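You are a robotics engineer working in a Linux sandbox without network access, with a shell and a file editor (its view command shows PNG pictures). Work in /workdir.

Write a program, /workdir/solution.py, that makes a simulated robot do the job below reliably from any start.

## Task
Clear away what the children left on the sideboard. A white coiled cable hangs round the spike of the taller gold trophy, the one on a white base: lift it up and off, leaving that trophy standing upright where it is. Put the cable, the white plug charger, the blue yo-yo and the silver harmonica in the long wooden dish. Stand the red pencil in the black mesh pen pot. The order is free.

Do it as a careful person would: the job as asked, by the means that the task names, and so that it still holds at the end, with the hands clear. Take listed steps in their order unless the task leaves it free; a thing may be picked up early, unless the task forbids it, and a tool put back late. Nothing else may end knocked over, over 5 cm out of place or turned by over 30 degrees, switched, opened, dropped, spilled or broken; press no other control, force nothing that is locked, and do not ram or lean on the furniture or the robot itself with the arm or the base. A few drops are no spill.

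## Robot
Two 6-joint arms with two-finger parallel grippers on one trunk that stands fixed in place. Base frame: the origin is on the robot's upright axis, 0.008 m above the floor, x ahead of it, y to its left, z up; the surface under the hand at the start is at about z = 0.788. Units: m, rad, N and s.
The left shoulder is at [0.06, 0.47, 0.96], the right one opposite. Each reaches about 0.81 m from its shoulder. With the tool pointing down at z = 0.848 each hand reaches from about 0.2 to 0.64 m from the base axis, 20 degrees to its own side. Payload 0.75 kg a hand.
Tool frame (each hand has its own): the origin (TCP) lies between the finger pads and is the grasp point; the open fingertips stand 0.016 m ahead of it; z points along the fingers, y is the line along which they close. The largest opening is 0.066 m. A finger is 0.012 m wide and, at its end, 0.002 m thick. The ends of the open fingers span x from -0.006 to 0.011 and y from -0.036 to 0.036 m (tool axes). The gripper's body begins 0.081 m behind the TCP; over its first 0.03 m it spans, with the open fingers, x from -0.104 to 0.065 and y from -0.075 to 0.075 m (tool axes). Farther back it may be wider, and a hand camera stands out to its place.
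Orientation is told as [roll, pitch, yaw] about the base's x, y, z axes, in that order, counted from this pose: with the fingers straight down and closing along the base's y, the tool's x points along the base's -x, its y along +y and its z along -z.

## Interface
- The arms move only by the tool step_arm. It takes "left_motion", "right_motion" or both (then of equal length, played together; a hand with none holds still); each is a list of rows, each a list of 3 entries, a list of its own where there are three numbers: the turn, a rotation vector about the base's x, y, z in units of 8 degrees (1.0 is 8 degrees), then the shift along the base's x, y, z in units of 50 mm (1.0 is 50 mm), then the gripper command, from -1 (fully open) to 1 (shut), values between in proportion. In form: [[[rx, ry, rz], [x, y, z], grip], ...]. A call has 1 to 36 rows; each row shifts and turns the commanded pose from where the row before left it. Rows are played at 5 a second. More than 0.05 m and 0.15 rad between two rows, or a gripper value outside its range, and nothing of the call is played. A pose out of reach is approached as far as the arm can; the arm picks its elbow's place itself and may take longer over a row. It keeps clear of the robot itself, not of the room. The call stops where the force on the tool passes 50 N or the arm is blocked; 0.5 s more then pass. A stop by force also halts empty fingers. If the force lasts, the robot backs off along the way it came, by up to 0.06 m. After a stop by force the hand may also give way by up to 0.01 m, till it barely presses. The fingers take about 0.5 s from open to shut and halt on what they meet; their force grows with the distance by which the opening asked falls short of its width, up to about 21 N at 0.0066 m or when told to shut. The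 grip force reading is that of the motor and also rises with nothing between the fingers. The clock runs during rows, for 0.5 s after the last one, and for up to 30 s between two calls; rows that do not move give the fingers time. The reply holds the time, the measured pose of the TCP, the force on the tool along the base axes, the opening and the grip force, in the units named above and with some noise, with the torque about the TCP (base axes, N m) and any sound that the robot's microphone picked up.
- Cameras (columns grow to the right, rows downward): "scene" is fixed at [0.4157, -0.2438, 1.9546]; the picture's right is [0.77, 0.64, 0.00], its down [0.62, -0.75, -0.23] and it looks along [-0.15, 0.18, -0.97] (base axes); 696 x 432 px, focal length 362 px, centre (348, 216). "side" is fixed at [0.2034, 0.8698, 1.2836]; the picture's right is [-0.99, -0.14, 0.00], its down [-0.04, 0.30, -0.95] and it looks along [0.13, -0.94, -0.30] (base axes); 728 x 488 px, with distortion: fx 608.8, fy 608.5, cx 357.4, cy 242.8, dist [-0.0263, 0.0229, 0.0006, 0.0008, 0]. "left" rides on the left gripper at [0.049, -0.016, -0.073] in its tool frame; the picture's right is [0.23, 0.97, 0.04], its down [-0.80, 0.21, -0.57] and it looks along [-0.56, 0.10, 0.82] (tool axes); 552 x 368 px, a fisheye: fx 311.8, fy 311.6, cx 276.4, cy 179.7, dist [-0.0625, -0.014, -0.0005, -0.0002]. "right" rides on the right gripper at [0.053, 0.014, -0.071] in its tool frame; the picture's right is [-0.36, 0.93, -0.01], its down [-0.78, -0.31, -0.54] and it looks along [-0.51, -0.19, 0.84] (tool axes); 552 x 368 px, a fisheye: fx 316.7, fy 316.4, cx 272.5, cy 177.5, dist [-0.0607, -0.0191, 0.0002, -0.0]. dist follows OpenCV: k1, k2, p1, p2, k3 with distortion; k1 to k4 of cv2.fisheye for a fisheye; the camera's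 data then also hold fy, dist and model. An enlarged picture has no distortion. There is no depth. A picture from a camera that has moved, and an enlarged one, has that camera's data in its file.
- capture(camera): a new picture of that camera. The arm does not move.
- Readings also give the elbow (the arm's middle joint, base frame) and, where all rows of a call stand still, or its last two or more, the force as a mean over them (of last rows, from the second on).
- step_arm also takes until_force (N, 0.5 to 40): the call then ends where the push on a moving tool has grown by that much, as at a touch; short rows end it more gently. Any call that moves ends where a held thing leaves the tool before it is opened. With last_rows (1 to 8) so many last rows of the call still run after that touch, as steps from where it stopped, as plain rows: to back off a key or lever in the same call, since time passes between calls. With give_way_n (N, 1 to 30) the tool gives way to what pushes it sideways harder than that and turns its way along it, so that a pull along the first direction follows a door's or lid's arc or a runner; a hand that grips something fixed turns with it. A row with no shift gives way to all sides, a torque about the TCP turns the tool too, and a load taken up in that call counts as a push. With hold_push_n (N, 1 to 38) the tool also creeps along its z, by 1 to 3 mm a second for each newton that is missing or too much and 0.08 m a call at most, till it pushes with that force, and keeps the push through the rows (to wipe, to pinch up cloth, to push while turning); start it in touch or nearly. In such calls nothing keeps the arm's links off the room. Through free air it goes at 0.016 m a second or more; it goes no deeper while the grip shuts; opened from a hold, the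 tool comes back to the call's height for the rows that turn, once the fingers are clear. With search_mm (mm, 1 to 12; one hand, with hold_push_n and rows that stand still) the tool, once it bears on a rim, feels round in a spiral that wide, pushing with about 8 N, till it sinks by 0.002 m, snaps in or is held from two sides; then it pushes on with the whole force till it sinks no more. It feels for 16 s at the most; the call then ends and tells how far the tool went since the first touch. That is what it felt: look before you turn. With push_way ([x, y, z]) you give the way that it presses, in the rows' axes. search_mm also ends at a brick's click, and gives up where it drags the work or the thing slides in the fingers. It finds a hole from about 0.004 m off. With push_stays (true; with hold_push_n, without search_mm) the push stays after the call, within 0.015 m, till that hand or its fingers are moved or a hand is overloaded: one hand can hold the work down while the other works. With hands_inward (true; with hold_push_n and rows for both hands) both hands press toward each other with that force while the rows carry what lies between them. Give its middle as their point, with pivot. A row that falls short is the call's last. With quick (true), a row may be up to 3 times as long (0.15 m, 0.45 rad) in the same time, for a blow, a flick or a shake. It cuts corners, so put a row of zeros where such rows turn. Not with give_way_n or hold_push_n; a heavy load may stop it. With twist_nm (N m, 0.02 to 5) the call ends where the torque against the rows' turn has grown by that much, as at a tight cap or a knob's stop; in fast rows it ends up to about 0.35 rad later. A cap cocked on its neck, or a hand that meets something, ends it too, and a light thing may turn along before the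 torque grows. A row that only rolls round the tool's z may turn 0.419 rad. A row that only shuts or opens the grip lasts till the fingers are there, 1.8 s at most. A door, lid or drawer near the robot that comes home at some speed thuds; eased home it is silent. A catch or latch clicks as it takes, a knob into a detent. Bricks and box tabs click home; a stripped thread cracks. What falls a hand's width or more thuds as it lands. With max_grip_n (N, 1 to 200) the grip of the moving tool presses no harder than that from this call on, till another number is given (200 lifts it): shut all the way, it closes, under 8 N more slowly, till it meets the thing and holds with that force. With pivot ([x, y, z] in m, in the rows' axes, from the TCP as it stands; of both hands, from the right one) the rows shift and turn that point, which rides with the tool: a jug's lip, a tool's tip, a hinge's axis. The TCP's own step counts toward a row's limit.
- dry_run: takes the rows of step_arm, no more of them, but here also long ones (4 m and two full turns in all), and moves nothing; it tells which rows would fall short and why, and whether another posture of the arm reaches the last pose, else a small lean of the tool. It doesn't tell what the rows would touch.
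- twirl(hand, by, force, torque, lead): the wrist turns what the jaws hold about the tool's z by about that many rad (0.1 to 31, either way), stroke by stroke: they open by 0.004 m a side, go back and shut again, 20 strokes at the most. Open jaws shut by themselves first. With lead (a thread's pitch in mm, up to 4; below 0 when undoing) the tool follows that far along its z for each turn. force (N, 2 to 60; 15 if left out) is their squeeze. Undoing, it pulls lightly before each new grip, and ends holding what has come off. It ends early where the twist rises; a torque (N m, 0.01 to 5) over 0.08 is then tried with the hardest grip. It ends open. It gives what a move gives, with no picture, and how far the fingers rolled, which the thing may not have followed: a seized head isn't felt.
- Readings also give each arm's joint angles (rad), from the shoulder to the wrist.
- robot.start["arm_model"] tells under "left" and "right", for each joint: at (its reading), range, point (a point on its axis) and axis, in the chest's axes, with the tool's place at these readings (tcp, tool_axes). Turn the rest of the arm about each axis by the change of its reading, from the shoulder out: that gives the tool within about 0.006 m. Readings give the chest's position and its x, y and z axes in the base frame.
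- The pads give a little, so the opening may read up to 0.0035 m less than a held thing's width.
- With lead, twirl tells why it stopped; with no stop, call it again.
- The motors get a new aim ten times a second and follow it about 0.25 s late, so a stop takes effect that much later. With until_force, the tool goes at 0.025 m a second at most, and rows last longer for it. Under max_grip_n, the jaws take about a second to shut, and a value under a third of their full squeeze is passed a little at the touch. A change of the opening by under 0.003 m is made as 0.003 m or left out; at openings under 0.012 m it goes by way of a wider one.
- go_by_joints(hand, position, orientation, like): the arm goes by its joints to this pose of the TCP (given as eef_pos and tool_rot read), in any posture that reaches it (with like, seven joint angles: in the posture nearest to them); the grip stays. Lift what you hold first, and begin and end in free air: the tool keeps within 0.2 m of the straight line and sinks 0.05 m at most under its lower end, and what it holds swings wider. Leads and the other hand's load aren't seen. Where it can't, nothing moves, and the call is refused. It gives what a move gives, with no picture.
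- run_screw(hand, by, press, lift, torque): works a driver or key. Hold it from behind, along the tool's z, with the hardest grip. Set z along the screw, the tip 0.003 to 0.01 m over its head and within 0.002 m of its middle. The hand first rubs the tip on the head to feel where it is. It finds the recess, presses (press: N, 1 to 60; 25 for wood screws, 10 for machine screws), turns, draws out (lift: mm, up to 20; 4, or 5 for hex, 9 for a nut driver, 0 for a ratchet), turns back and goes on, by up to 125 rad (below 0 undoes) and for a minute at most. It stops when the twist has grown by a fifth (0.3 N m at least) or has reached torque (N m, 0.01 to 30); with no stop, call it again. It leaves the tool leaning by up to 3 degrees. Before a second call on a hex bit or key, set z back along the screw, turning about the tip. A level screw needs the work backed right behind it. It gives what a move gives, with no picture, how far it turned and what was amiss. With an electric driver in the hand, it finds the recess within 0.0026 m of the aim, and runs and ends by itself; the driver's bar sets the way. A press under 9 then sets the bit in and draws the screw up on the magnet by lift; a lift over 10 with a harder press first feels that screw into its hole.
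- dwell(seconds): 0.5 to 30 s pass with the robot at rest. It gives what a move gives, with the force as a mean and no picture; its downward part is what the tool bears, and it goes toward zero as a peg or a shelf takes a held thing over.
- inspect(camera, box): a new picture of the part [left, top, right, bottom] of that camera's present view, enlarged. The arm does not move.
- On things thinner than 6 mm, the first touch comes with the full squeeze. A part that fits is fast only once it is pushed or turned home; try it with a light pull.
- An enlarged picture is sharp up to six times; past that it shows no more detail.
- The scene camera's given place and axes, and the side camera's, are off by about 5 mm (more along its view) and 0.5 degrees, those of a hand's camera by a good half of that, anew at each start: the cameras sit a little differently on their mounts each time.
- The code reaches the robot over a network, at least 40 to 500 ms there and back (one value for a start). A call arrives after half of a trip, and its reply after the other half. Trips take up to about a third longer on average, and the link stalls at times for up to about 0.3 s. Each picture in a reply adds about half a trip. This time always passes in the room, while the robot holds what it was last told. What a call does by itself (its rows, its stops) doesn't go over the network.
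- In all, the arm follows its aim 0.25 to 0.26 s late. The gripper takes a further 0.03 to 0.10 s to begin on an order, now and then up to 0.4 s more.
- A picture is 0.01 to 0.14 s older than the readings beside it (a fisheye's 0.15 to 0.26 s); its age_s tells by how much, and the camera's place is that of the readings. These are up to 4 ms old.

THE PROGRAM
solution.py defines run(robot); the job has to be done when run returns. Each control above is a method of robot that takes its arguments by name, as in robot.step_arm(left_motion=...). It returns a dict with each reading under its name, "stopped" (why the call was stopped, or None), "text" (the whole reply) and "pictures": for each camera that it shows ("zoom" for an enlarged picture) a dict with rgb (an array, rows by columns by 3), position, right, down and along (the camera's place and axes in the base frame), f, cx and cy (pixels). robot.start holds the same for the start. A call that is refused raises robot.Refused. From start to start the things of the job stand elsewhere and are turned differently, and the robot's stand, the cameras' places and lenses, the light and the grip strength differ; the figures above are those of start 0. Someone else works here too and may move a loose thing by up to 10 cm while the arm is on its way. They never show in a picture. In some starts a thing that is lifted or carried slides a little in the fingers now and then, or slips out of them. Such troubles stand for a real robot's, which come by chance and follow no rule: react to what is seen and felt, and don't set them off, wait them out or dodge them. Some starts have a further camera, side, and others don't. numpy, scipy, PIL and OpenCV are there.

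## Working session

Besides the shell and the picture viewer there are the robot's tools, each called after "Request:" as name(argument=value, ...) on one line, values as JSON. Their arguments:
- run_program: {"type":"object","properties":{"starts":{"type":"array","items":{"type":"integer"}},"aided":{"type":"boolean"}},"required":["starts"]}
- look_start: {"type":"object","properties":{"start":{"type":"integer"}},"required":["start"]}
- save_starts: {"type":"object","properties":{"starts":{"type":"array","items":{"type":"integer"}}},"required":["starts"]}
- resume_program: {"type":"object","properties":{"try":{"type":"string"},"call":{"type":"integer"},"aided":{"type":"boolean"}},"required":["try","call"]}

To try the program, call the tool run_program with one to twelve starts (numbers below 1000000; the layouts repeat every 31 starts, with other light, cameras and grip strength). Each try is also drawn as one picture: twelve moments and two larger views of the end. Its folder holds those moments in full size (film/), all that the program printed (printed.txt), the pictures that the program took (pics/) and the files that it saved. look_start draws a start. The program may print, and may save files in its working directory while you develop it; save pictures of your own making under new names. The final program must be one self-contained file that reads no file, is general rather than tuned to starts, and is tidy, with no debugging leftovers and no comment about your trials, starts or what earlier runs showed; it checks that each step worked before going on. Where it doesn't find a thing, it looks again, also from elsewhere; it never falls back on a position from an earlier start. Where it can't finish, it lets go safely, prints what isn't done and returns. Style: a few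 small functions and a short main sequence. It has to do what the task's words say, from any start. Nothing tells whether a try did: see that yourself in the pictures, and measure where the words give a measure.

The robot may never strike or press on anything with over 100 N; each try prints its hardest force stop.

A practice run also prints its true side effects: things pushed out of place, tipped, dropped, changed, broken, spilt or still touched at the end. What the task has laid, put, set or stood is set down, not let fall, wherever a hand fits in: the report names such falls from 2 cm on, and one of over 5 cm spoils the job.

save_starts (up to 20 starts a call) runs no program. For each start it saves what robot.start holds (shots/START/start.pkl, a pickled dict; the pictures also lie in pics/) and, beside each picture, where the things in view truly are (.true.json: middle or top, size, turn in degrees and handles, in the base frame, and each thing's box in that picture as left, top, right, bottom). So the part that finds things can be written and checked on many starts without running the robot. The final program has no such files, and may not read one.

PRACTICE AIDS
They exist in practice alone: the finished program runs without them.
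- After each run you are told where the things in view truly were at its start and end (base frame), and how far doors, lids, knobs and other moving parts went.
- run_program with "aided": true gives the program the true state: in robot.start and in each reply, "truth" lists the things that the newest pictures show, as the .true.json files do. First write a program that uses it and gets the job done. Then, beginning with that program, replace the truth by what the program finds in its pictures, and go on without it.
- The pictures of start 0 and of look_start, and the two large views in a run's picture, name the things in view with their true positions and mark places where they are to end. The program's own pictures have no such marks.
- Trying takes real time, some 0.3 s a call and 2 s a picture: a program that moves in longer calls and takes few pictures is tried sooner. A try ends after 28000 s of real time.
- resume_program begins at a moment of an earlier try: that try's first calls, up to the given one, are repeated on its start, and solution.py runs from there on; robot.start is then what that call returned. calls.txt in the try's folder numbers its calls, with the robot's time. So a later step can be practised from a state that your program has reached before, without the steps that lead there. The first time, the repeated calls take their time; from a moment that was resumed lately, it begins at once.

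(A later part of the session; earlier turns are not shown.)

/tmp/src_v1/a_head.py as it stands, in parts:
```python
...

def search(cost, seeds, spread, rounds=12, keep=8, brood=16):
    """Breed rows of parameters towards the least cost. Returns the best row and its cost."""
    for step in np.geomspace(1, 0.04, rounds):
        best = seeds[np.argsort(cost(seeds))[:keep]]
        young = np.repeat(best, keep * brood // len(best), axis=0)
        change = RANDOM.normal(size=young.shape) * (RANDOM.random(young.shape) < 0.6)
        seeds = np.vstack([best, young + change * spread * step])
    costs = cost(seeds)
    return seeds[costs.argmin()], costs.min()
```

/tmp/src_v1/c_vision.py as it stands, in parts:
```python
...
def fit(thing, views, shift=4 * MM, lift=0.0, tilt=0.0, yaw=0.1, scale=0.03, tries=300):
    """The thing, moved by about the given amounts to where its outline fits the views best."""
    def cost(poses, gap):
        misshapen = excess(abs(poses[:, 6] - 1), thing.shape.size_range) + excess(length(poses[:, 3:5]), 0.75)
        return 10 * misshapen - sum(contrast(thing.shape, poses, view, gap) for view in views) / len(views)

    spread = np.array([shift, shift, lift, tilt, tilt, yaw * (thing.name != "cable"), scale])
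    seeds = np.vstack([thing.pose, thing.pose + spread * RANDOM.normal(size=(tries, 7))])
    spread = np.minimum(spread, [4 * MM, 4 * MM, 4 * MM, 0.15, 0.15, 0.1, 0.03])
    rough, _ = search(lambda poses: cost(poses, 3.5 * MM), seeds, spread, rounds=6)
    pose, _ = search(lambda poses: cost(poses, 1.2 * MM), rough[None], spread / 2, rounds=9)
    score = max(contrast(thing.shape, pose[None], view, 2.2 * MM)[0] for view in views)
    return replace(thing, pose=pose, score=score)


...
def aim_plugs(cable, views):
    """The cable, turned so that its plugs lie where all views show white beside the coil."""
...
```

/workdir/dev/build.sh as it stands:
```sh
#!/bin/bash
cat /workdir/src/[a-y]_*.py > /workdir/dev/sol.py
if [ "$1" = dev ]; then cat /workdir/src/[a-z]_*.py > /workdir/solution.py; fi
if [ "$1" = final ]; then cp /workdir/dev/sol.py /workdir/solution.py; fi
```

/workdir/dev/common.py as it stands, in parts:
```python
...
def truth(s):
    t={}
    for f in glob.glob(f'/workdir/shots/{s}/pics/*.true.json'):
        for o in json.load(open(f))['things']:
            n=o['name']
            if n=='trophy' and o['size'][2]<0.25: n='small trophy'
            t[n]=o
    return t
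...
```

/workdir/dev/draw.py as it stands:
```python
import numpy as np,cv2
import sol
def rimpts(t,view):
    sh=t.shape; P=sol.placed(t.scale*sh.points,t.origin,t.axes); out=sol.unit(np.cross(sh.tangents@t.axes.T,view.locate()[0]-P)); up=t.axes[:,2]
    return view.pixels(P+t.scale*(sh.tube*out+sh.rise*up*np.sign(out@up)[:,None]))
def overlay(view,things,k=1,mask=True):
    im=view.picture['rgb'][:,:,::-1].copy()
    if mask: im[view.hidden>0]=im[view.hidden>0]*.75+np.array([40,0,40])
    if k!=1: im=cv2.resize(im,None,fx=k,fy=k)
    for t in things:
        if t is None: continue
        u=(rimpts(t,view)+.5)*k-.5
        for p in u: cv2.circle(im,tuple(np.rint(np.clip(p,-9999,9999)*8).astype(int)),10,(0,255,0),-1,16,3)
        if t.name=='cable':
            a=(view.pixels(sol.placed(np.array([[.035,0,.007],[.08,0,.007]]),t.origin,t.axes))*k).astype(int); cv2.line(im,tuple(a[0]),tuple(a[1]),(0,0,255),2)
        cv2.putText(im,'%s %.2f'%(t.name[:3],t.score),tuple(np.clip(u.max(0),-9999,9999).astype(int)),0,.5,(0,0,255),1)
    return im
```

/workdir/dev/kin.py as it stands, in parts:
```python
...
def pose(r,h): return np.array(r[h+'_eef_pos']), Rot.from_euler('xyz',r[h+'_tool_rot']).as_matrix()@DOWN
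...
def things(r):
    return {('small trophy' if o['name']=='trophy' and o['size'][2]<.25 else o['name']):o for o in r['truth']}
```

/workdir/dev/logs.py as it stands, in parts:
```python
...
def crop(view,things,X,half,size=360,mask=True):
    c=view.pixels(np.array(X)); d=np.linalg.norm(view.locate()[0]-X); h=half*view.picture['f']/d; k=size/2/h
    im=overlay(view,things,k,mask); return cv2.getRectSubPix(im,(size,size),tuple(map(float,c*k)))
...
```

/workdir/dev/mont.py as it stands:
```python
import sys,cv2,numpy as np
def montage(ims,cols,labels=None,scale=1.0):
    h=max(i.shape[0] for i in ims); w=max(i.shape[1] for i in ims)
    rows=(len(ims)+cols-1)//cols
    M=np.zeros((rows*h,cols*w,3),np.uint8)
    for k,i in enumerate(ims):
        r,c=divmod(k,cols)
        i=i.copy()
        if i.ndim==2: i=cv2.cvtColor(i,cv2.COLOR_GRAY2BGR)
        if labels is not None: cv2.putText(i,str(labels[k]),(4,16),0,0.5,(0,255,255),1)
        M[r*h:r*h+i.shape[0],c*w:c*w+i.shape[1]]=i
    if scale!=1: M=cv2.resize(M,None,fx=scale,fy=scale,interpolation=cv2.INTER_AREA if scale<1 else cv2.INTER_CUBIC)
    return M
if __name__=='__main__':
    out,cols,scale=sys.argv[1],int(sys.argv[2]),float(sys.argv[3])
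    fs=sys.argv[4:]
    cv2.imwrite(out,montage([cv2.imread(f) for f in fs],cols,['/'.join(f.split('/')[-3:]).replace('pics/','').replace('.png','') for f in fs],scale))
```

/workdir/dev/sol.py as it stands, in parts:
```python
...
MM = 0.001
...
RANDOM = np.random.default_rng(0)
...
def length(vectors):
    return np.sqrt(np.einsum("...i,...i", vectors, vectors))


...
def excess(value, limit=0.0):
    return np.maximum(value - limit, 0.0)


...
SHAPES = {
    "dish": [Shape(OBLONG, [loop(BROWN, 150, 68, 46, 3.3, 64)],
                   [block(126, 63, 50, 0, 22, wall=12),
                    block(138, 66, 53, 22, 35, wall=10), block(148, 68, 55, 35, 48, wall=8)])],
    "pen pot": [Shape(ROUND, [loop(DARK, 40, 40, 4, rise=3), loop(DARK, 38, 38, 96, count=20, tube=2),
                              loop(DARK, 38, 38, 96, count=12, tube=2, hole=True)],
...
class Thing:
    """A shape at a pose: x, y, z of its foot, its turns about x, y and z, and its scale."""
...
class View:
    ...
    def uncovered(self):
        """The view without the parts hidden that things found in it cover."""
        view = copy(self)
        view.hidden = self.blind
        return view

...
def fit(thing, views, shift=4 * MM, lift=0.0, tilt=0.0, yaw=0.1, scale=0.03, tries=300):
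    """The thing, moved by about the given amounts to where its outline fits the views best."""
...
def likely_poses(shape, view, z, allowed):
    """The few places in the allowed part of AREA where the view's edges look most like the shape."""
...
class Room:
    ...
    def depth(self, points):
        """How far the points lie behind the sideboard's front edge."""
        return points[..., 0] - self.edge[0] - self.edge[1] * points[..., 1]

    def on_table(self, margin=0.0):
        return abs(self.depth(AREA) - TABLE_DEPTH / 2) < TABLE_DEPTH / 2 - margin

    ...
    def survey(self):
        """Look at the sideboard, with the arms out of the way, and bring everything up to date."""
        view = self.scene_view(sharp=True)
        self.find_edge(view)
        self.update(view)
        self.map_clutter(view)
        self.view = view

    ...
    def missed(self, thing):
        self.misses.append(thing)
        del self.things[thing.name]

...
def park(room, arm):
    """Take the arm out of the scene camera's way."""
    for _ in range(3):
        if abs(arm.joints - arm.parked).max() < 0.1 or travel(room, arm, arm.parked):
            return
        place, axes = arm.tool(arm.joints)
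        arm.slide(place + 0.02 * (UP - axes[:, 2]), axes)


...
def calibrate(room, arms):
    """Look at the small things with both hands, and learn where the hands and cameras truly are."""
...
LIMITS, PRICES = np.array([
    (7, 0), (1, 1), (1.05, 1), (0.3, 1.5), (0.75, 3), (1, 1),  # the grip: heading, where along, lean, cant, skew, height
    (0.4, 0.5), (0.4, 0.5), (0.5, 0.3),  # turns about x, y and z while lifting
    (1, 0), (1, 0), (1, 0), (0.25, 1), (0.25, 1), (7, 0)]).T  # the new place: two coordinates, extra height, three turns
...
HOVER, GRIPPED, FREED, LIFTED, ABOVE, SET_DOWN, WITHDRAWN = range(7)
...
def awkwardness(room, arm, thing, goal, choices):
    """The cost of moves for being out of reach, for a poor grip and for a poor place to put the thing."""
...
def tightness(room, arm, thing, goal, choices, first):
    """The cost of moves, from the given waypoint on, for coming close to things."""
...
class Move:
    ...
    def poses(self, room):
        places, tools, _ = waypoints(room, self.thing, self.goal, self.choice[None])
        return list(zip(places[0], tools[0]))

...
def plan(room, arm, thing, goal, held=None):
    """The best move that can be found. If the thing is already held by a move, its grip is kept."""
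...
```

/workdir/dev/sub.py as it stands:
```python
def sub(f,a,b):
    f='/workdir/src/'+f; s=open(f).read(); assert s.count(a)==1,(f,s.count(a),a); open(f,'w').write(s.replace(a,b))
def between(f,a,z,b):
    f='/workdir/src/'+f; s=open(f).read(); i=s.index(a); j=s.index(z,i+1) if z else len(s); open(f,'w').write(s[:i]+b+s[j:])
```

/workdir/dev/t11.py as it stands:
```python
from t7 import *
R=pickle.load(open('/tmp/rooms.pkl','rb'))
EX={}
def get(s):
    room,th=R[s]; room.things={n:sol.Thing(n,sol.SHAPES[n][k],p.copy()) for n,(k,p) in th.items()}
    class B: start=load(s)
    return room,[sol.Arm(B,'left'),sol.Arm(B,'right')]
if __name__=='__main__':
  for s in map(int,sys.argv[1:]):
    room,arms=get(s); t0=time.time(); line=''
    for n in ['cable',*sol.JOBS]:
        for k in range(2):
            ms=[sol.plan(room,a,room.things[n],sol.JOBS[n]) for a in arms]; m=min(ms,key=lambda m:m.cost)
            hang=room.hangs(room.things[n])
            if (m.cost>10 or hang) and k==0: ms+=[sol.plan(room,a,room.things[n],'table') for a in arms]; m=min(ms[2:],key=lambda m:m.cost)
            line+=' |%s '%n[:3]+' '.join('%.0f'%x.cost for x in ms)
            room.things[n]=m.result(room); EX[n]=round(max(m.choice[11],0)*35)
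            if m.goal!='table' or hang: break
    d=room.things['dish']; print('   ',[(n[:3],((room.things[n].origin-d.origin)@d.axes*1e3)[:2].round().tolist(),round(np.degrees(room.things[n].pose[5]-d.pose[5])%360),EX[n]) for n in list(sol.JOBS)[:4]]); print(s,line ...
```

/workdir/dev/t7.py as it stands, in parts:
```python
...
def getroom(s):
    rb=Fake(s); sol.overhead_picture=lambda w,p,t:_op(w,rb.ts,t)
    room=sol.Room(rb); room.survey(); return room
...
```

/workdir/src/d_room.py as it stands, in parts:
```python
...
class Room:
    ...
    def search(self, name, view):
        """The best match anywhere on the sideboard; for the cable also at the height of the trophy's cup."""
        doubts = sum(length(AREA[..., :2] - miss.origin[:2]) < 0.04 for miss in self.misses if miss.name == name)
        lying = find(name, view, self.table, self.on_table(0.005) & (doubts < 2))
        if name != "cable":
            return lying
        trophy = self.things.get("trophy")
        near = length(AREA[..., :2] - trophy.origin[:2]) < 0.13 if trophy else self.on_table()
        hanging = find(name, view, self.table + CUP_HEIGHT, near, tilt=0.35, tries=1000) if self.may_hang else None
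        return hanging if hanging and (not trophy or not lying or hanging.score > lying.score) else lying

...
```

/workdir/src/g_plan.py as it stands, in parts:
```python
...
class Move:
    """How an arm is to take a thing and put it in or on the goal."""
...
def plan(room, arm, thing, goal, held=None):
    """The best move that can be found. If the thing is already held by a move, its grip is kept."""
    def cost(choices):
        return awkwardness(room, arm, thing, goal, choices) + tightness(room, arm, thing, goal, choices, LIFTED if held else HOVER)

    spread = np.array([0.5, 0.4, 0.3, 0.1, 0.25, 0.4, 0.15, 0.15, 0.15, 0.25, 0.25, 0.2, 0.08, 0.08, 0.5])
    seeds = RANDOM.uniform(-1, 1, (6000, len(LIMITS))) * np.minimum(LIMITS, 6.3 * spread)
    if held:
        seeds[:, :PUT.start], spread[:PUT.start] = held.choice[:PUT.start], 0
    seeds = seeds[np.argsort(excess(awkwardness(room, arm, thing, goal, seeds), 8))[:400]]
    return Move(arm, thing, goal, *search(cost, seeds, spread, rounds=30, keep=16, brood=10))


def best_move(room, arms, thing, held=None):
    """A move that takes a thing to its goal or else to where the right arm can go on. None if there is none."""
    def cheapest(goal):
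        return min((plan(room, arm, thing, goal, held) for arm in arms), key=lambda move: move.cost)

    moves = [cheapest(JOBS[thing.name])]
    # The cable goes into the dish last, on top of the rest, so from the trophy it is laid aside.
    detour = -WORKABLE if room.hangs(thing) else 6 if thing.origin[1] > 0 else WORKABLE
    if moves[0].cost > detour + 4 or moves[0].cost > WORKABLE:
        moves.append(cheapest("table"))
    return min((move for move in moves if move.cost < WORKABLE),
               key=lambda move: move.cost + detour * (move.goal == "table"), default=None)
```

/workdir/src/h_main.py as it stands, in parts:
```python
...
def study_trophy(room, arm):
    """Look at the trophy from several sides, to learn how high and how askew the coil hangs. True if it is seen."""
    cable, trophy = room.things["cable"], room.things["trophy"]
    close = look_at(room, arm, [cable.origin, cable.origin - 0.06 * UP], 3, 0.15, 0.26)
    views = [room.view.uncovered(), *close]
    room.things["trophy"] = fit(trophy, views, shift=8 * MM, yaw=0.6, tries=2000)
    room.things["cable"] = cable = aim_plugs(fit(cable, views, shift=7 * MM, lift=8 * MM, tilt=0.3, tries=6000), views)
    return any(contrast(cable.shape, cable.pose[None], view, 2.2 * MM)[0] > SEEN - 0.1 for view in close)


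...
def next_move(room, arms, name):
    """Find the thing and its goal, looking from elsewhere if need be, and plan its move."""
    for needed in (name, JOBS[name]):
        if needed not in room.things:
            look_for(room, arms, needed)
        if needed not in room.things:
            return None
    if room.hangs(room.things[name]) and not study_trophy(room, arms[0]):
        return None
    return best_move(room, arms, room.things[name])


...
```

```bash
cd /workdir/dev && cat > t14.py <<'E'
from t11 import *
from sol import *
def search2(cost, seeds, spread, rounds=12, lines=8, brood=128, last=1, p=.6, end=.04):
    best = seeds[np.argsort(cost(seeds))]
    for step, count in np.geomspace([1, lines], [end, last], rounds):
        best = best[:round(count)]
        size = len(best), brood // len(best), len(spread)
        young = best[:, None] + RANDOM.normal(size=size) * (RANDOM.random(size) < p) * spread * step
        young[:, 0] = best
        costs = cost(np.vstack(young)).reshape(size[:2])
        best = young[np.arange(len(best)), costs.argmin(axis=1)][costs.min(axis=1).argsort()]
    return best[0], costs.min()
def plan2(room,arm,thing,goal,n=6000,**k):
    cost=lambda c:awkwardness(room, arm, thing, goal, c) + tightness(room, arm, thing, goal, c, HOVER)
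    spread = np.array([0.5, 0.4, 0.3, 0.1, 0.25, 0.4, 0.15, 0.15, 0.15, 0.25, 0.25, 0.2, 0.08, 0.08, 0.5])
    seeds = RANDOM.uniform(-1, 1, (n, len(LIMITS))) * np.minimum(LIMITS, 6.3 * spread)
    seeds = seeds[np.argsort(excess(awkwardness(room, arm, thing, goal, seeds), 12))[:400]]
    return search2(cost,seeds,spread,**k)[1]
CASES=[(3,0,'cable','table'),(8,0,'cable','table'),(2,0,'cable','table'),(18,0,'cable','table'),(3,1,'charger','dish'),(8,1,'charger','dish'),(6,1,'charger','dish'),(6,1,'yo-yo','dish'),(0,1,'yo-yo','dish'),(9,1,'pencil','pen pot')]
M={'old':lambda *a:plan(*a).cost,
 'a':lambda *a:plan2(*a,rounds=30,lines=40,brood=160,end=.15,p=.35),
 'b':lambda *a:plan2(*a,rounds=30,lines=20,brood=160,end=.15,p=.35),
 'c':lambda *a:plan2(*a,rounds=30,lines=20,brood=160,end=.15,p=.6),
 'd':lambda *a:plan2(*a,rounds=30,lines=20,brood=160,end=.15,p=.35,n=24000),
 'e':lambda *a:plan2(*a,rounds=50,lines=16,brood=96,end=.2,p=.35)}
if __name__=='__main__':
  for m in sys.argv[1:]:
    line=m; t0=time.time(); tot=[]
    for s,a,n,g in CASES:
        room,arms=get(s)
        if n!='cable': del room.things['cable']
        c=[M[m](room,arms[a],room.things[n],g) for k in range(5)]; line+=' | %.1f %.1f %.1f'%(min(c),np.median(c),max(c)); tot+=c
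    print(line,'| geo %.2f %.0fs'%(np.exp(np.mean(np.log(tot))),time.time()-t0),flush=True)
E
export OMP_NUM_THREADS=1; python3 t14.py old a b > /tmp/a.txt 2>&1 & python3 t14.py c d e > /tmp/b.txt 2>&1; wait; cat /tmp/a.txt /tmp/b.txt
```

```text
old | 11.5 15.6 18.3 | 5.8 12.7 14.0 | 8.6 10.6 12.6 | 8.3 10.7 12.3 | 12.4 14.7 18.2 | 9.0 9.6 12.8 | 8.2 10.1 12.8 | 5.0 6.7 6.8 | 0.9 1.0 1.5 | 4.3 4.3 4.4 | geo 7.75 106s
a | 6.8 14.2 15.4 | 5.6 6.0 8.8 | 7.4 10.2 11.6 | 7.6 8.1 8.9 | 11.5 12.0 13.6 | 9.0 9.3 10.1 | 8.3 8.5 9.4 | 5.2 5.8 6.7 | 0.8 0.9 1.1 | 4.1 4.1 4.3 | geo 6.54 96s
b | 10.9 13.7 15.2 | 5.1 5.1 12.3 | 9.1 10.1 10.7 | 7.6 7.9 8.9 | 10.9 11.4 11.7 | 9.0 9.1 9.5 | 8.6 9.1 10.7 | 4.8 5.4 6.2 | 0.9 1.0 1.0 | 4.1 4.2 4.3 | geo 6.57 84s
c | 10.1 11.1 13.5 | 5.4 8.0 13.0 | 8.2 10.6 12.6 | 7.8 8.4 10.3 | 11.3 11.6 12.9 | 9.2 9.4 10.0 | 8.7 9.0 9.6 | 5.2 5.6 6.9 | 0.9 0.9 1.1 | 4.2 4.3 4.3 | geo 6.76 95s
d | 6.9 9.9 10.8 | 5.0 5.1 5.2 | 7.4 9.1 11.0 | 7.5 7.8 9.9 | 11.4 11.6 11.8 | 9.1 9.3 9.5 | 8.2 8.4 9.1 | 4.7 4.9 6.1 | 0.8 0.9 1.3 | 4.1 4.2 4.3 | geo 6.10 108s
e | 9.6 11.9 14.6 | 5.1 5.1 8.3 | 9.8 10.2 10.4 | 7.5 7.8 9.7 | 10.6 11.3 12.0 | 8.9 9.0 9.2 | 8.1 8.8 9.6 | 4.8 4.9 6.1 | 0.9 0.9 1.0 | 4.1 4.2 4.3 | geo 6.30 85s
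```

```bash
cd /workdir/dev && cat > /tmp/e4.py <<'E'
import sys; sys.path.insert(0,'/workdir/dev')
from sub import *
between('a_head.py','def search(',None,'''def search(cost, seeds, spread, rounds, lines=4, brood=128, last_step=0.05):
    """Breed ever fewer lines of parameter rows towards the least cost. Returns the best row and its cost."""
    best = seeds[np.argsort(cost(seeds))]
    for step, count in np.geomspace([1, lines], [last_step, 1], rounds):
        best = best[:round(count)]
        size = len(best), brood // len(best), len(spread)
        young = best[:, None] + RANDOM.normal(size=size) * (RANDOM.random(size) < 0.4) * spread * step
        young[:, 0] = best
        costs = cost(np.vstack(young)).reshape(size[:2])
        best = young[np.arange(len(best)), costs.argmin(axis=1)][np.argsort(costs.min(axis=1))]
    return best[0], costs.min()


''')
sub('g_plan.py','(6000, len(LIMITS))','(24000, len(LIMITS))')
between('g_plan.py','''    seeds = seeds[np.argsort(excess(awk''','''def best_move''','''    awkward = excess(awkwardness(room, arm, thing, goal, seeds), 12)
    rounds = 35 if awkward.min() < 500 else 1
    return Move(arm, thing, goal, *search(cost, seeds[np.argsort(awkward)[:500]], spread, rounds, 20, 160, 0.15))


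''')
sub('c_vision.py','seeds, spread, rounds=6)','seeds, spread, rounds=7, last_step=0.2)')
E
cat t7.py | head -30; ./both.sh t7.py > /tmp/before.txt; python3 /tmp/e4.py && ./build.sh dev && ./both.sh t7.py > /tmp/after.txt; cat /tmp/before.txt /tmp/after.txt; ./both.sh t11.py | grep -v '\['
```

```text
from t4 import *
class Fake:
    def __init__(s,n): s.f,s.ts,_,_=tiles(n); s.start=load(n)
    def capture(s,camera): s.i=0; return {'pictures':{'scene':s.f}}
    def inspect(s,camera,box): s.i+=1; return {'pictures':{'zoom':s.f}}
_op=sol.overhead_picture
def getroom(s):
    rb=Fake(s); sol.overhead_picture=lambda w,p,t:_op(w,rb.ts,t)
    room=sol.Room(rb); room.survey(); return room
def roompic(room):
    v=room.view; im=overlay(v,room.things.values(),mask=False)
    for k,col in((2,(255,255,0)),(20,(255,0,255))):
        for p in v.pixels(sol.SPACE[:,:,0][room.clutter[:,:,k]<0]+sol.UP*room.table): cv2.circle(im,(int(p[0])+k//8,int(p[1])),1,col,-1)
    y=np.array([-.7,.7]); e=v.pixels(sol.vectors(room.edge[0]+room.edge[1]*y,y,room.table)).astype(int); cv2.line(im,tuple(e[0]),tuple(e[1]),(0,0,255),1)
    return im[150:790,100:1350]
if __name__=='__main__':
  ims=[]
  for s in S:
    t0=time.time(); T=truth(s); room=getroom(s); line=''
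    for n in N:
        t=room.things.get(n)
        if t is None: line+=f' | {n} NONE'; continue
        tr=T[N[n]]
        line+=' |%s%s %.2f %3.0f %3.0f'%(n[:3],'' if t.shape is sol.SHAPES[n][0] else '*',t.score,*(t.pose[:2]-tr['centre'][:2])*1e3)
    print(s,line,'%.1fs'%(time.time()-t0),room.robot.i)
    ims.append(roompic(room))
  cv2.imwrite('../view/m1.png',montage(ims,3,S,.53))
0  |dis 0.89   5   0 |pen 0.57   7   1 |cab 0.90   2  16 |tro 0.50   5  -3 |yo- 0.92   5  -2 |pen 0.90  15  -1 |har 0.92   5  -2 |cha 0.85  10   4 4.4s 6
1  |dis 0.79   3  -1 |pen 0.63   3   1 |cab 0.80  21   2 |tro 0.58   5  -3 |yo- 0.88   4  -2 |pen 0.89  13   0 |har 0.94   7  -2 |cha 0.88   7 -11 4.8s 6
2  |dis 0.73   8   2 |pen 0.78   8   1 |cab 0.92  19 -10 |tro 0.51   9   1 |yo- 0.95   8   1 |pen 0.93  18   0 |har 0.91   8   3 |cha 0.93  10  10 4.6s 4
3  |dis 0.81  -2  -8 |pen 0.59  -2  -9 |cab 0.61   5  11 |tro 0.42  -2  -8 |yo- 0.83  -3  -8 |pen 0.87   6  -8 |har 0.76  -2  -8 |cha 0.87  -4   3 4.5s 4
6  |dis 0.85   5   4 |pen 0.67   1   1 |cab 0.88  17  20 |tro 0.60   6  14 |yo- 0.95   2   9 |pen 0.90  12   5 |har 0.98   1   5 |cha 0.93   1  -1 4.6s 3
8  |dis 0.82   6  -5 |pen 0.65   6  -6 |cab 0.87 -13   0 |tro 0.45   5  -3 |yo- 0.86   6  -6 |pen 0.80  13  -6 |har 0.92   6  -7 |cha 0.93  -2  -0 4.5s 4
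9  |dis 0.74   5  -2 |pen 0.69   5  -2 |cab 0.80  -7   6 |tro 0.31   4   1 |yo- 0.90   4  -3 |pen 0.87  14  -1 |har 0.93   5  -2 |cha 0.86  -5  -0 4.4s 4
11  |dis 0.77   6 -12 |pen 0.75   7 -12 |cab 0.65  -0 -35 |tro 0.34   2  -7 |yo- 0.86   7 -14 |pen 0.92  15 -13 |har 0.78   6 -11 |cha 0.91  10 -22 4.7s 4
13  |dis 0.79 -11  12 |pen 0.80 -11  13 |cab 0.68 -16  22 |tro 0.48 -20   6 |yo- 0.65 -10   8 |pen 0.88  -2   9 |har 0.67 -12  12 |cha 0.81  -1  10 4.7s 4
14  |dis 0.83   5   3 |pen 0.63   4   3 |cab 0.72  19 -12 |tro 0.58   2   5 |yo- 0.91   2   4 |pen 0.92  12   3 |har 0.97   3   4 |cha 0.88  -1  -6 4.8s 4
18  |dis 0.84   4   4 |pen 0.71   7   3 |cab 0.84  15   4 |tro 0.37   1  -0 |yo- 0.94   1  -2 |pen 0.90  12   1 |har 0.83   5   3 |cha 0.89  10  -5 4.3s 2
28  |dis 0.78  -2   2 |pen 0.76  -2   4 |cab 0.71  10   3 |tro 0.30  -2  -3 |yo- 0.88  -4   2 |pen 0.69   3   1 |har 0.87  -3   3 |cha 0.89   2   9 4.4s 4
0  |dis 0.89   5   0 |pen 0.57   7   1 |cab 0.90   2  16 |tro 0.50   5  -3 |yo- 0.92   5  -2 |pen 0.90  15  -1 |har 0.92   5  -2 |cha 0.85  10   4 4.5s 6
1  |dis 0.79   3  -1 |pen 0.63   3   1 |cab 0.80  21   2 |tro 0.58   5  -3 |yo- 0.88   4  -2 |pen 0.89  13   0 |har 0.94   7  -2 |cha 0.88   7 -11 4.8s 6
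2  |dis 0.73   8   2 |pen 0.78   8   1 |cab 0.92  19 -10 |tro 0.51   9   1 |yo- 0.95   8   1 |pen 0.93  18   0 |har 0.91   8   3 |cha 0.93  10  10 4.5s 4
3  |dis 0.81  -2  -8 |pen 0.59  -2  -9 |cab 0.61   5  11 |tro 0.42  -2  -8 |yo- 0.83  -3  -8 |pen 0.87   6  -8 |har 0.76  -2  -8 |cha 0.87  -4   3 4.6s 4
6  |dis 0.85   5   4 |pen 0.67   1   1 |cab 0.88  17  20 |tro 0.60   6  14 |yo- 0.95   2   9 |pen 0.90  12   5 |har 0.98   1   5 |cha 0.93   1  -1 4.6s 3
8  |dis 0.82   6  -5 |pen 0.65   6  -6 |cab 0.87 -13   0 |tro 0.45   5  -3 |yo- 0.86   6  -6 |pen 0.80  13  -6 |har 0.92   6  -7 |cha 0.93  -2  -0 4.5s 4
9  |dis 0.74   5  -2 |pen 0.69   5  -2 |cab 0.80  -7   6 |tro 0.31   4   1 |yo- 0.90   4  -3 |pen 0.87  14  -1 |har 0.93   5  -2 |cha 0.86  -5  -0 4.4s 4
11  |dis 0.77   6 -12 |pen 0.75   7 -12 |cab 0.65  -0 -35 |tro 0.34   2  -7 |yo- 0.86   7 -14 |pen 0.92  15 -13 |har 0.78   6 -11 |cha 0.91  10 -22 4.7s 4
13  |dis 0.79 -11  12 |pen 0.80 -11  13 |cab 0.68 -16  22 |tro 0.48 -20   6 |yo- 0.65 -10   8 |pen 0.88  -2   9 |har 0.67 -12  12 |cha 0.81  -1  10 5.0s 4
14  |dis 0.83   5   3 |pen 0.63   4   3 |cab 0.72  19 -12 |tro 0.58   2   5 |yo- 0.91   2   4 |pen 0.92  12   3 |har 0.97   3   4 |cha 0.88  -1  -6 4.7s 4
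18  |dis 0.84   4   4 |pen 0.71   7   3 |cab 0.84  15   4 |tro 0.37   1  -0 |yo- 0.94   1  -2 |pen 0.90  12   1 |har 0.83   5   3 |cha 0.89  10  -5 4.3s 2
28  |dis 0.78  -2   2 |pen 0.76  -2   4 |cab 0.71  10   3 |tro 0.30  -2  -3 |yo- 0.88  -4   2 |pen 0.69   3   1 |har 0.87  -3   3 |cha 0.89   2   9 4.6s 4
0  |dis 0.89   5   0 |pen 0.56   5  -0 |cab 0.89   2  16 |tro 0.50   5  -3 |yo- 0.92   5  -2 |pen 0.90  15  -1 |har 0.92   5  -2 |cha 0.85  10   4 4.4s 6
1  |dis 0.79   3  -1 |pen 0.64   3   1 |cab 0.86  21  -0 |tro 0.58   5  -3 |yo- 0.88   4  -2 |pen 0.89  13   0 |har 0.94   7  -2 |cha 0.88   7 -11 4.8s 6
2  |dis 0.73   8   2 |pen 0.79   8   1 |cab 0.92  19 -10 |tro 0.51   9   1 |yo- 0.95   8   1 |pen 0.93  18   0 |har 0.91   8   3 |cha 0.93  10  10 4.6s 4
3  |dis 0.81  -2  -8 |pen 0.58  -2  -9 |cab 0.69   7   4 |tro 0.42  -2  -8 |yo- 0.83  -3  -8 |pen 0.87   6  -8 |har 0.76  -2  -8 |cha 0.87  -4   3 4.6s 4
6  |dis 0.85   5   4 |pen 0.67   1   1 |cab 0.88  17  20 |tro 0.60   6  14 |yo- 0.95   2   9 |pen 0.90  12   5 |har 0.98   1   5 |cha 0.93   1  -1 4.5s 3
8  |dis 0.82   6  -5 |pen 0.66   6  -6 |cab 0.86 -11  -1 |tro 0.46   5  -3 |yo- 0.86   6  -6 |pen 0.80  13  -6 |har 0.92   6  -7 |cha 0.93  -3  -0 4.8s 4
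9  |dis 0.74   5  -2 |pen 0.69   5  -2 |cab 0.82  -6   5 |tro 0.32   4   1 |yo- 0.90   4  -3 |pen 0.87  14  -1 |har 0.93   5  -2 |cha 0.87  -5   0 4.6s 4
11  |dis 0.77   6 -12 |pen 0.75   7 -12 | cable NONE | trophy NONE |yo- 0.86   7 -14 |pen 0.92  15 -13 |har 0.78   6 -11 |cha 0.91  10 -22 4.7s 4
13  |dis 0.74 -13  10 |pen 0.80 -10  13 |cab 0.73 -17  22 |tro 0.48 -20   6 |yo- 0.66 -10   8 |pen 0.88  -2   9 |har 0.67 -12  12 |cha 0.81  -1  10 5.1s 4
14  |dis 0.83   5   3 |pen 0.66   1   1 |cab 0.72  19 -12 |tro 0.58   2   6 |yo- 0.91   2   4 |pen 0.92  12   3 |har 0.97   3   4 |cha 0.88  -1  -5 5.0s 4
18  |dis 0.84   4   4 |pen 0.75   7   3 |cab 0.84  15   5 |tro 0.37   1  -0 |yo- 0.94   1  -2 |pen 0.90  12   1 |har 0.82   5   3 |cha 0.90  10  -5 4.8s 2
28  |dis 0.78  -2   2 |pen 0.76  -2   4 |cab 0.70  11   3 |tro 0.33  -4  -2 |yo- 0.88  -4   2 |pen 0.69   3   1 |har 0.87  -3   3 |cha 0.81  -0  10 5.0s 4
0  |dis 0.89   5   0 |pen 0.56   5  -0 |cab 0.89   2  16 |tro 0.50   5  -3 |yo- 0.92   5  -2 |pen 0.90  15  -1 |har 0.92   5  -2 |cha 0.85  10   4 4.4s 6
1  |dis 0.79   3  -1 |pen 0.64   3   1 |cab 0.86  21  -0 |tro 0.58   5  -3 |yo- 0.88   4  -2 |pen 0.89  13   0 |har 0.94   7  -2 |cha 0.88   7 -11 4.9s 6
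2  |dis 0.73   8   2 |pen 0.79   8   1 |cab 0.92  19 -10 |tro 0.51   9   1 |yo- 0.95   8   1 |pen 0.93  18   0 |har 0.91   8   3 |cha 0.93  10  10 4.6s 4
3  |dis 0.81  -2  -8 |pen 0.58  -2  -9 |cab 0.69   7   4 |tro 0.42  -2  -8 |yo- 0.83  -3  -8 |pen 0.87   6  -8 |har 0.76  -2  -8 |cha 0.87  -4   3 4.6s 4
6  |dis 0.85   5   4 |pen 0.67   1   1 |cab 0.88  17  20 |tro 0.60   6  14 |yo- 0.95   2   9 |pen 0.90  12   5 |har 0.98   1   5 |cha 0.93   1  -1 4.6s 3
8  |dis 0.82   6  -5 |pen 0.66   6  -6 |cab 0.86 -11  -1 |tro 0.46   5  -3 |yo- 0.86   6  -6 |pen 0.80  13  -6 |har 0.92   6  -7 |cha 0.93  -3  -0 4.8s 4
9  |dis 0.74   5  -2 |pen 0.69   5  -2 |cab 0.82  -6   5 |tro 0.32   4   1 |yo- 0.90   4  -3 |pen 0.87  14  -1 |har 0.93   5  -2 |cha 0.87  -5   0 4.7s 4
11  |dis 0.77   6 -12 |pen 0.75   7 -12 | cable NONE | trophy NONE |yo- 0.86   7 -14 |pen 0.92  15 -13 |har 0.78   6 -11 |cha 0.91  10 -22 4.8s 4
13  |dis 0.74 -13  10 |pen 0.80 -10  13 |cab 0.73 -17  22 |tro 0.48 -20   6 |yo- 0.66 -10   8 |pen 0.88  -2   9 |har 0.67 -12  12 |cha 0.81  -1  10 5.1s 4
14  |dis 0.83   5   3 |pen 0.66   1   1 |cab 0.72  19 -12 |tro 0.58   2   6 |yo- 0.91   2   4 |pen 0.92  12   3 |har 0.97   3   4 |cha 0.88  -1  -5 5.2s 4
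18  |dis 0.84   4   4 |pen 0.75   7   3 |cab 0.84  15   5 |tro 0.37   1  -0 |yo- 0.94   1  -2 |pen 0.90  12   1 |har 0.82   5   3 |cha 0.90  10  -5 4.8s 2
28  |dis 0.78  -2   2 |pen 0.76  -2   4 |cab 0.70  11   3 |tro 0.33  -4  -2 |yo- 0.88  -4   2 |pen 0.69   3   1 |har 0.87  -3   3 |cha 0.81  -0  10 5.0s 4
0  |cab 21 3655 5 3578 |yo- 16 1 |cha 21 2 |har 919 2 |cab 463 5 |pen 1347 2 25s
1  |cab 17 7547 5 6898 |yo- 8 1517 |cha 11 86 3 82 |cha 11 1 |har 16 2 |cab 17 5 |pen 2 2 39s
2  |cab 22 3219 10 2855 |yo- 8 1 |cha 14 1 |har 17 2 |cab 16 6 |pen 5 2 29s
3  |cab 11 1116 7 911 |yo- 5 1 |cha 44 12 15 15 |cha 15 3 |har 16 2 |cab 13 6 |pen 3 3 39s
6  |cab 11 8944 4 8736 |yo- 4 5 |cha 11 9 |har 2182 1 |cab 15 5 |pen 1346 3 24s
8  |cab 13 6 5 7 |yo- 5 2 |cha 18 10 |har 12 1 |cab 12 5 |pen 7 3 33s
9  |cab 2799 6525 9 6609 |yo- 1693 2 |cha 906 234 5 909 |cha 1859 3 |har 1527 3 |cab 2455 7 |pen 5 4 25s
11  |cab 20 5489 5 6937 |yo- 9 4 |cha 15 123 4 125 |cha 14 2 |har 19 1 |cab 48 6 |pen 2 4 41s
13  |cab 2374 2144 4 2162 |yo- 2079 5 |cha 2295 2 |har 3528 1 |cab 2343 6 |pen 1979 2 17s
14  |cab 1948 8732 3 8572 |yo- 732 199 4 201 |yo- 1579 2 |cha 1238 2 |har 4853 2 |cab 2440 5 |pen 3896 2 22s
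18  |cab 1863 293 8 389 |yo- 558 2 |cha 98 3 |har 43 2 |cab 1138 6 |pen 1380 2 21s
28  |cab 13 363 6 559 |yo- 5 1 |cha 10 5 |har 16 1 |cab 16 5 |pen 2892 3 28s
```

```bash
cd /workdir/dev && cat > /tmp/w.py <<'E'
import sys; sys.path.insert(0,'/workdir/dev')
from t7 import *
import logs
ims=[];lab=[]
for s in S:
    room=getroom(s); T=truth(s); c=np.array(T['coiled cable']['centre']); v=room.view.uncovered(); sh=sol.SHAPES['cable'][0]
    P=list(sol.likely_poses(sh,v,room.table+sol.CUP_HEIGHT,room.on_table()))
    F=[sol.fit(sol.Thing('cable',sh,p),[v],tilt=.35,tries=1000) for p in P]
    print(s,'depth %.3f'%room.depth(c),[(round(np.linalg.norm(p[:2]-c[:2])*1e3),round(f.score,2).item()) for p,f in zip(P,F)])
    ims.append(logs.crop(v,F,c,.11,400)); lab.append(s)
cv2.imwrite('/workdir/view/m1.png',montage(ims,4,lab))
E
python3 /tmp/w.py
```

```text
0 depth 0.179 [(17, 0.8999999761581421), (71, 0.5099999904632568), (86, 0.4000000059604645), (38, 0.41999998688697815), (40, 0.36000001430511475), (221, 0.36000001430511475)]
1 depth 0.160 [(21, 0.8100000023841858), (73, 0.5400000214576721), (55, 0.3199999928474426), (250, 0.23000000417232513), (285, 0.30000001192092896), (44, 0.27000001072883606)]
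2 depth 0.248 [(22, 0.9200000166893005), (51, 0.4300000071525574), (305, 0.3499999940395355), (25, 0.4000000059604645), (79, 0.25), (56, 0.2800000011920929)]
3 depth 0.138 [(20, 0.6800000071525574), (55, 0.49000000953674316), (11, 0.5899999737739563), (157, 0.15000000596046448), (262, 0.3400000035762787), (246, 0.23999999463558197)]
6 depth 0.272 [(27, 0.8799999952316284), (308, 0.28999999165534973), (97, 0.550000011920929), (82, 0.5699999928474426), (180, 0.3700000047683716), (213, 0.28999999165534973)]
8 depth 0.157 [(13, 0.8600000143051147), (49, 0.5799999833106995), (126, 0.18000000715255737), (77, 0.28999999165534973), (122, 0.1599999964237213), (63, 0.30000001192092896)]
9 depth 0.314 [(10, 0.8100000023841858), (264, 0.4300000071525574), (29, 0.41999998688697815), (71, 0.3400000035762787), (48, 0.49000000953674316), (51, 0.30000001192092896)]
11 depth 0.223 [(32, 0.6499999761581421), (74, 0.4099999964237213), (225, 0.20999999344348907), (785, 0.25999999046325684), (854, 0.23000000417232513), (776, 0.2800000011920929)]
13 depth 0.156 [(26, 0.6800000071525574), (64, 0.4699999988079071), (51, 0.5099999904632568), (60, 0.3700000047683716), (59, 0.23000000417232513), (81, 0.27000001072883606)]
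14 depth 0.234 [(19, 0.7099999785423279), (239, 0.38999998569488525), (84, 0.44999998807907104), (100, 0.5), (44, 0.27000001072883606), (42, 0.25999999046325684)]
18 depth 0.206 [(14, 0.8500000238418579), (60, 0.5699999928474426), (79, 0.3799999952316284), (42, 0.3199999928474426), (44, 0.4699999988079071), (36, 0.3499999940395355)]
28 depth 0.277 [(9, 0.7099999785423279), (39, 0.5099999904632568), (169, 0.23999999463558197), (48, 0.3700000047683716), (233, 0.25), (276, 0.2800000011920929)]
```

View /workdir/view/m1.png

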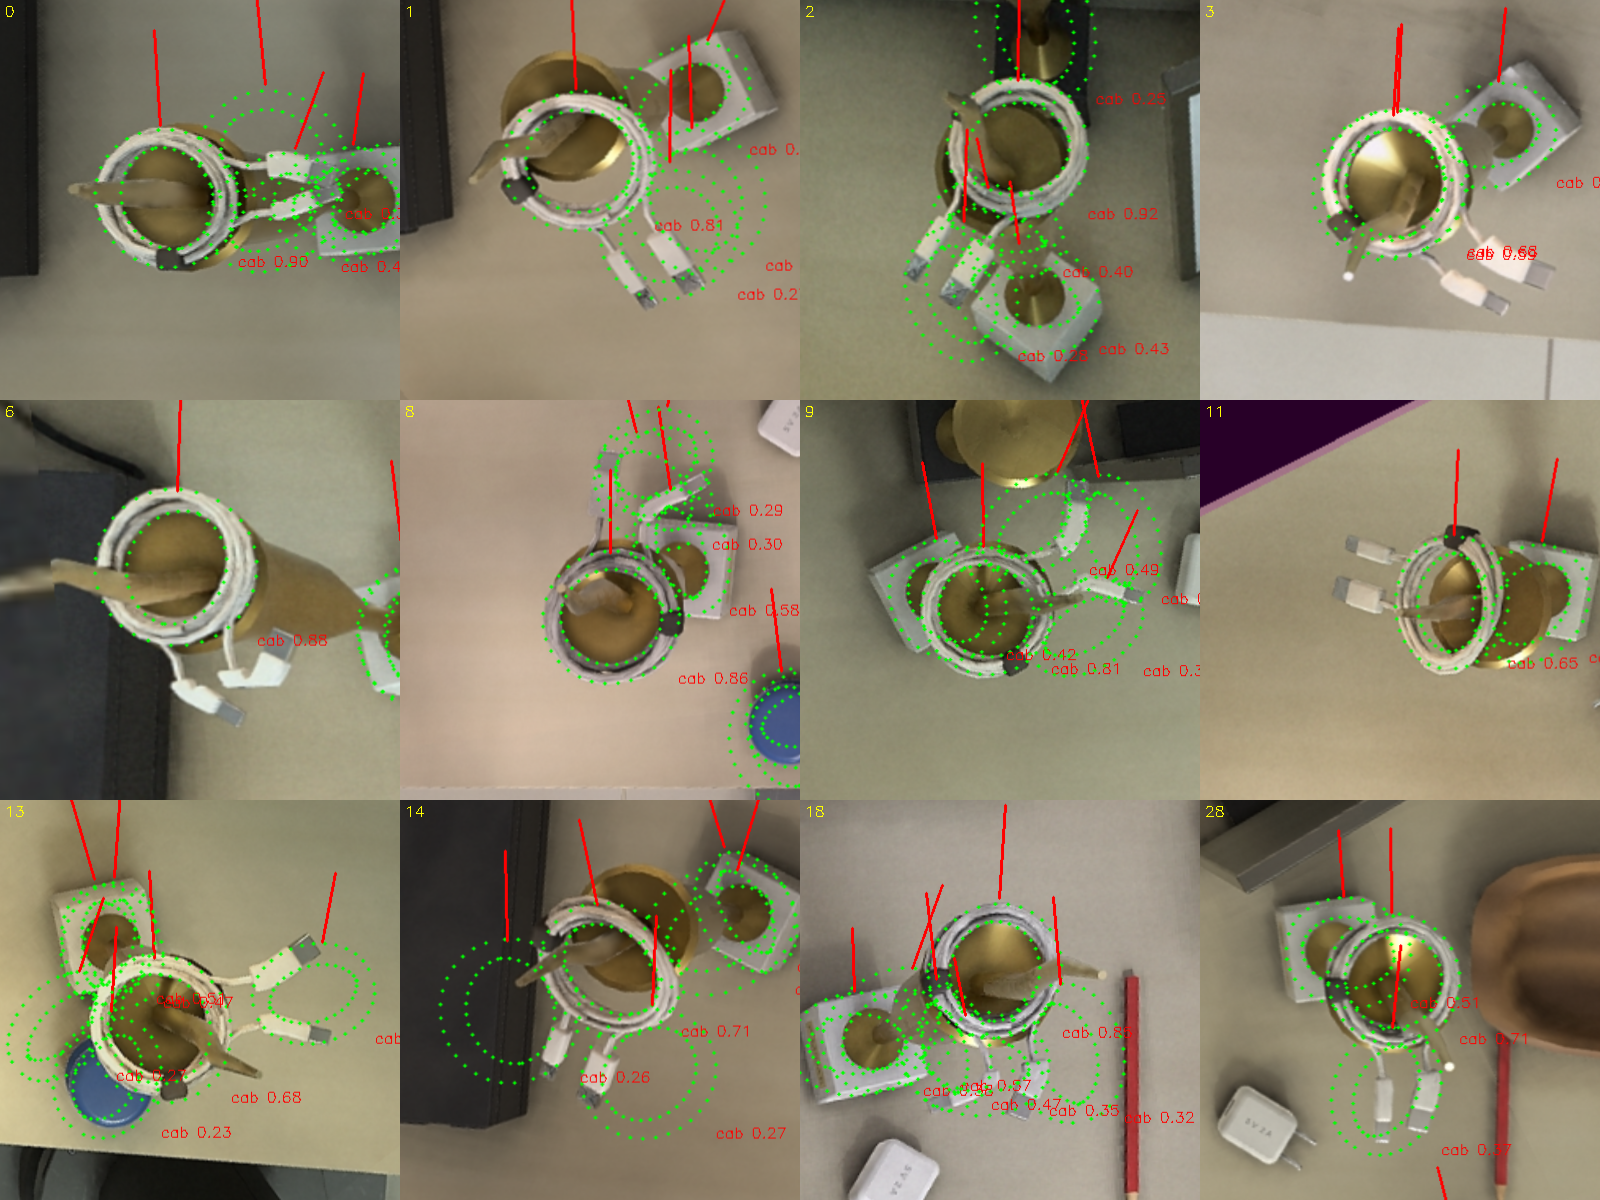

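```bash
cd /workdir/dev && cat > /tmp/e5.py <<'E'
import sys; sys.path.insert(0,'/workdir/dev')
from sub import *
sub('c_vision.py','seeds, spread, rounds=7, last_step=0.2)','seeds, spread, 7, tries // 75, 100 + tries // 8, 0.3)')
sub('c_vision.py','excess(length(poses[:, 3:5]), 0.75)','excess(length(poses[:, 3:5]), 0.85)')
sub('d_room.py','tilt=0.35, tries=1000)','tilt=0.5, tries=3000)')
sub('h_main.py','''    room.things["cable"] = cable = aim_plugs(fit(cable, views, shift=7 * MM, lift=8 * MM, tilt=0.3, tries=6000), views)
''','''    cable.pose[3:5] = 0  # from above alone, a tilt can't be told from its opposite
    room.things["cable"] = cable = aim_plugs(fit(cable, views, shift=4 * MM, lift=7 * MM, tilt=0.4, tries=9000), views)
''')
E
python3 /tmp/e5.py; ./build.sh dev; cat > /tmp/w.py <<'E'
import sys; sys.path.insert(0,'/workdir/dev')
from t7 import *
import glob,json
for s in (11,14,3,13,1):
    room=getroom(s); T=truth(s); c=np.array(T['coiled cable']['centre']); v=room.view.uncovered(); room.things={}; t0=time.time()
    F=[room.search('cable',v) for k in range(8)]
    print(s,T['coiled cable'].get('tilt'),['%.2f %.1f %.1f'%(f.score,*f.pose[3:5]) if f else None for f in F],(time.time()-t0)/8)
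o=[]
for s in range(31):
    try: T=truth(s); o.append((s,T['coiled cable'].get('tilt')))
    except Exception as e: pass
print(o)
E
python3 /tmp/w.py
```

```text
11 35 ['0.65 -0.5 0.0', '0.60 -0.7 0.1', '0.65 -0.5 0.0', '0.65 -0.5 0.1', '0.65 -0.5 0.0', '0.56 -0.7 0.1', '0.65 -0.5 0.1', '0.64 -0.5 0.0'] 1.3331908583641052
14 30 ['0.72 -0.2 -0.4', '0.72 -0.2 -0.4', '0.72 -0.2 -0.4', '0.72 -0.2 -0.4', '0.72 -0.2 -0.4', '0.72 -0.2 -0.3', '0.72 -0.2 -0.3', '0.71 -0.1 -0.4'] 1.3677627742290497
3 None ['0.61 0.2 0.1', '0.61 0.2 0.1', '0.61 0.1 0.1', '0.61 0.2 0.1', '0.67 0.8 0.2', '0.60 0.1 0.2', '0.60 0.2 0.1', '0.69 -0.1 0.1'] 1.4290712475776672
13 None ['0.58 -0.1 0.4', '0.68 0.1 0.2', '0.68 -0.1 0.3', '0.68 -0.0 0.4', '0.69 -0.1 0.3', '0.72 -0.5 0.3', '0.67 0.0 0.2', '0.72 0.1 0.4'] 1.3863714933395386
1 21 ['0.81 0.6 0.2', '0.80 0.5 0.3', '0.83 0.6 0.1', '0.81 0.6 0.2', '0.81 0.6 0.2', '0.82 0.6 0.4', '0.82 0.3 0.0', '0.82 0.6 0.3'] 1.338748037815094
[(0, None), (1, 21), (2, 0), (3, None), (4, None), (5, 0), (6, None), (7, None), (8, None), (9, None), (10, 0), (11, 35), (12, None), (13, None), (14, 30), (15, 0), (16, 22), (17, None), (18, None), (19, 0), (20, 0), (21, None), (22, None), (23, None), (24, 25), (25, None), (26, None), (27, 0), (28, None), (29, 0), (30, 25)]
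```

```bash
cd /workdir/dev && cat > /tmp/e6.py <<'E'
import sys; sys.path.insert(0,'/workdir/dev')
from sub import *
sub('h_main.py','''not study_trophy(room, arms[0]):
''','''not study_trophy(room, arms[0]):
        room.missed(room.things[name])
''')
sub('h_main.py','''    room.survey()
    calibrate(room, arms)
''','''    for _ in range(3):
        if len(room.things) < len(SHAPES):
            room.survey()
    calibrate(room, arms)
''')
E
python3 /tmp/e6.py; ./build.sh dev; python3 smoke.py | head -14 | tail -4 | cut -c1-200
```

```text
l:cab>tab r:yo->dis l:yo->tab r:yo->dis
[11 0.0] SURVEY  |dish 0.89 5 0 |pen  0.56 7 1 |cabl 0.87 2 15 |trop 0.48 4 -4 |yo-y 0.91 5 -2 |penc 0.90 7 -1 |harm 0.92 5 -2 |char 0.86 6 -1
[18 0.0] SURVEY  |dish 0.89 5 0 |pen  0.57 8 0 |cabl 0.89 2 15 |trop 0.48 4 -4 |yo-y 0.92 5 -2 |penc 0.90 7 -1 |harm 0.86 7 -1 |char 0.87 6 -1
```

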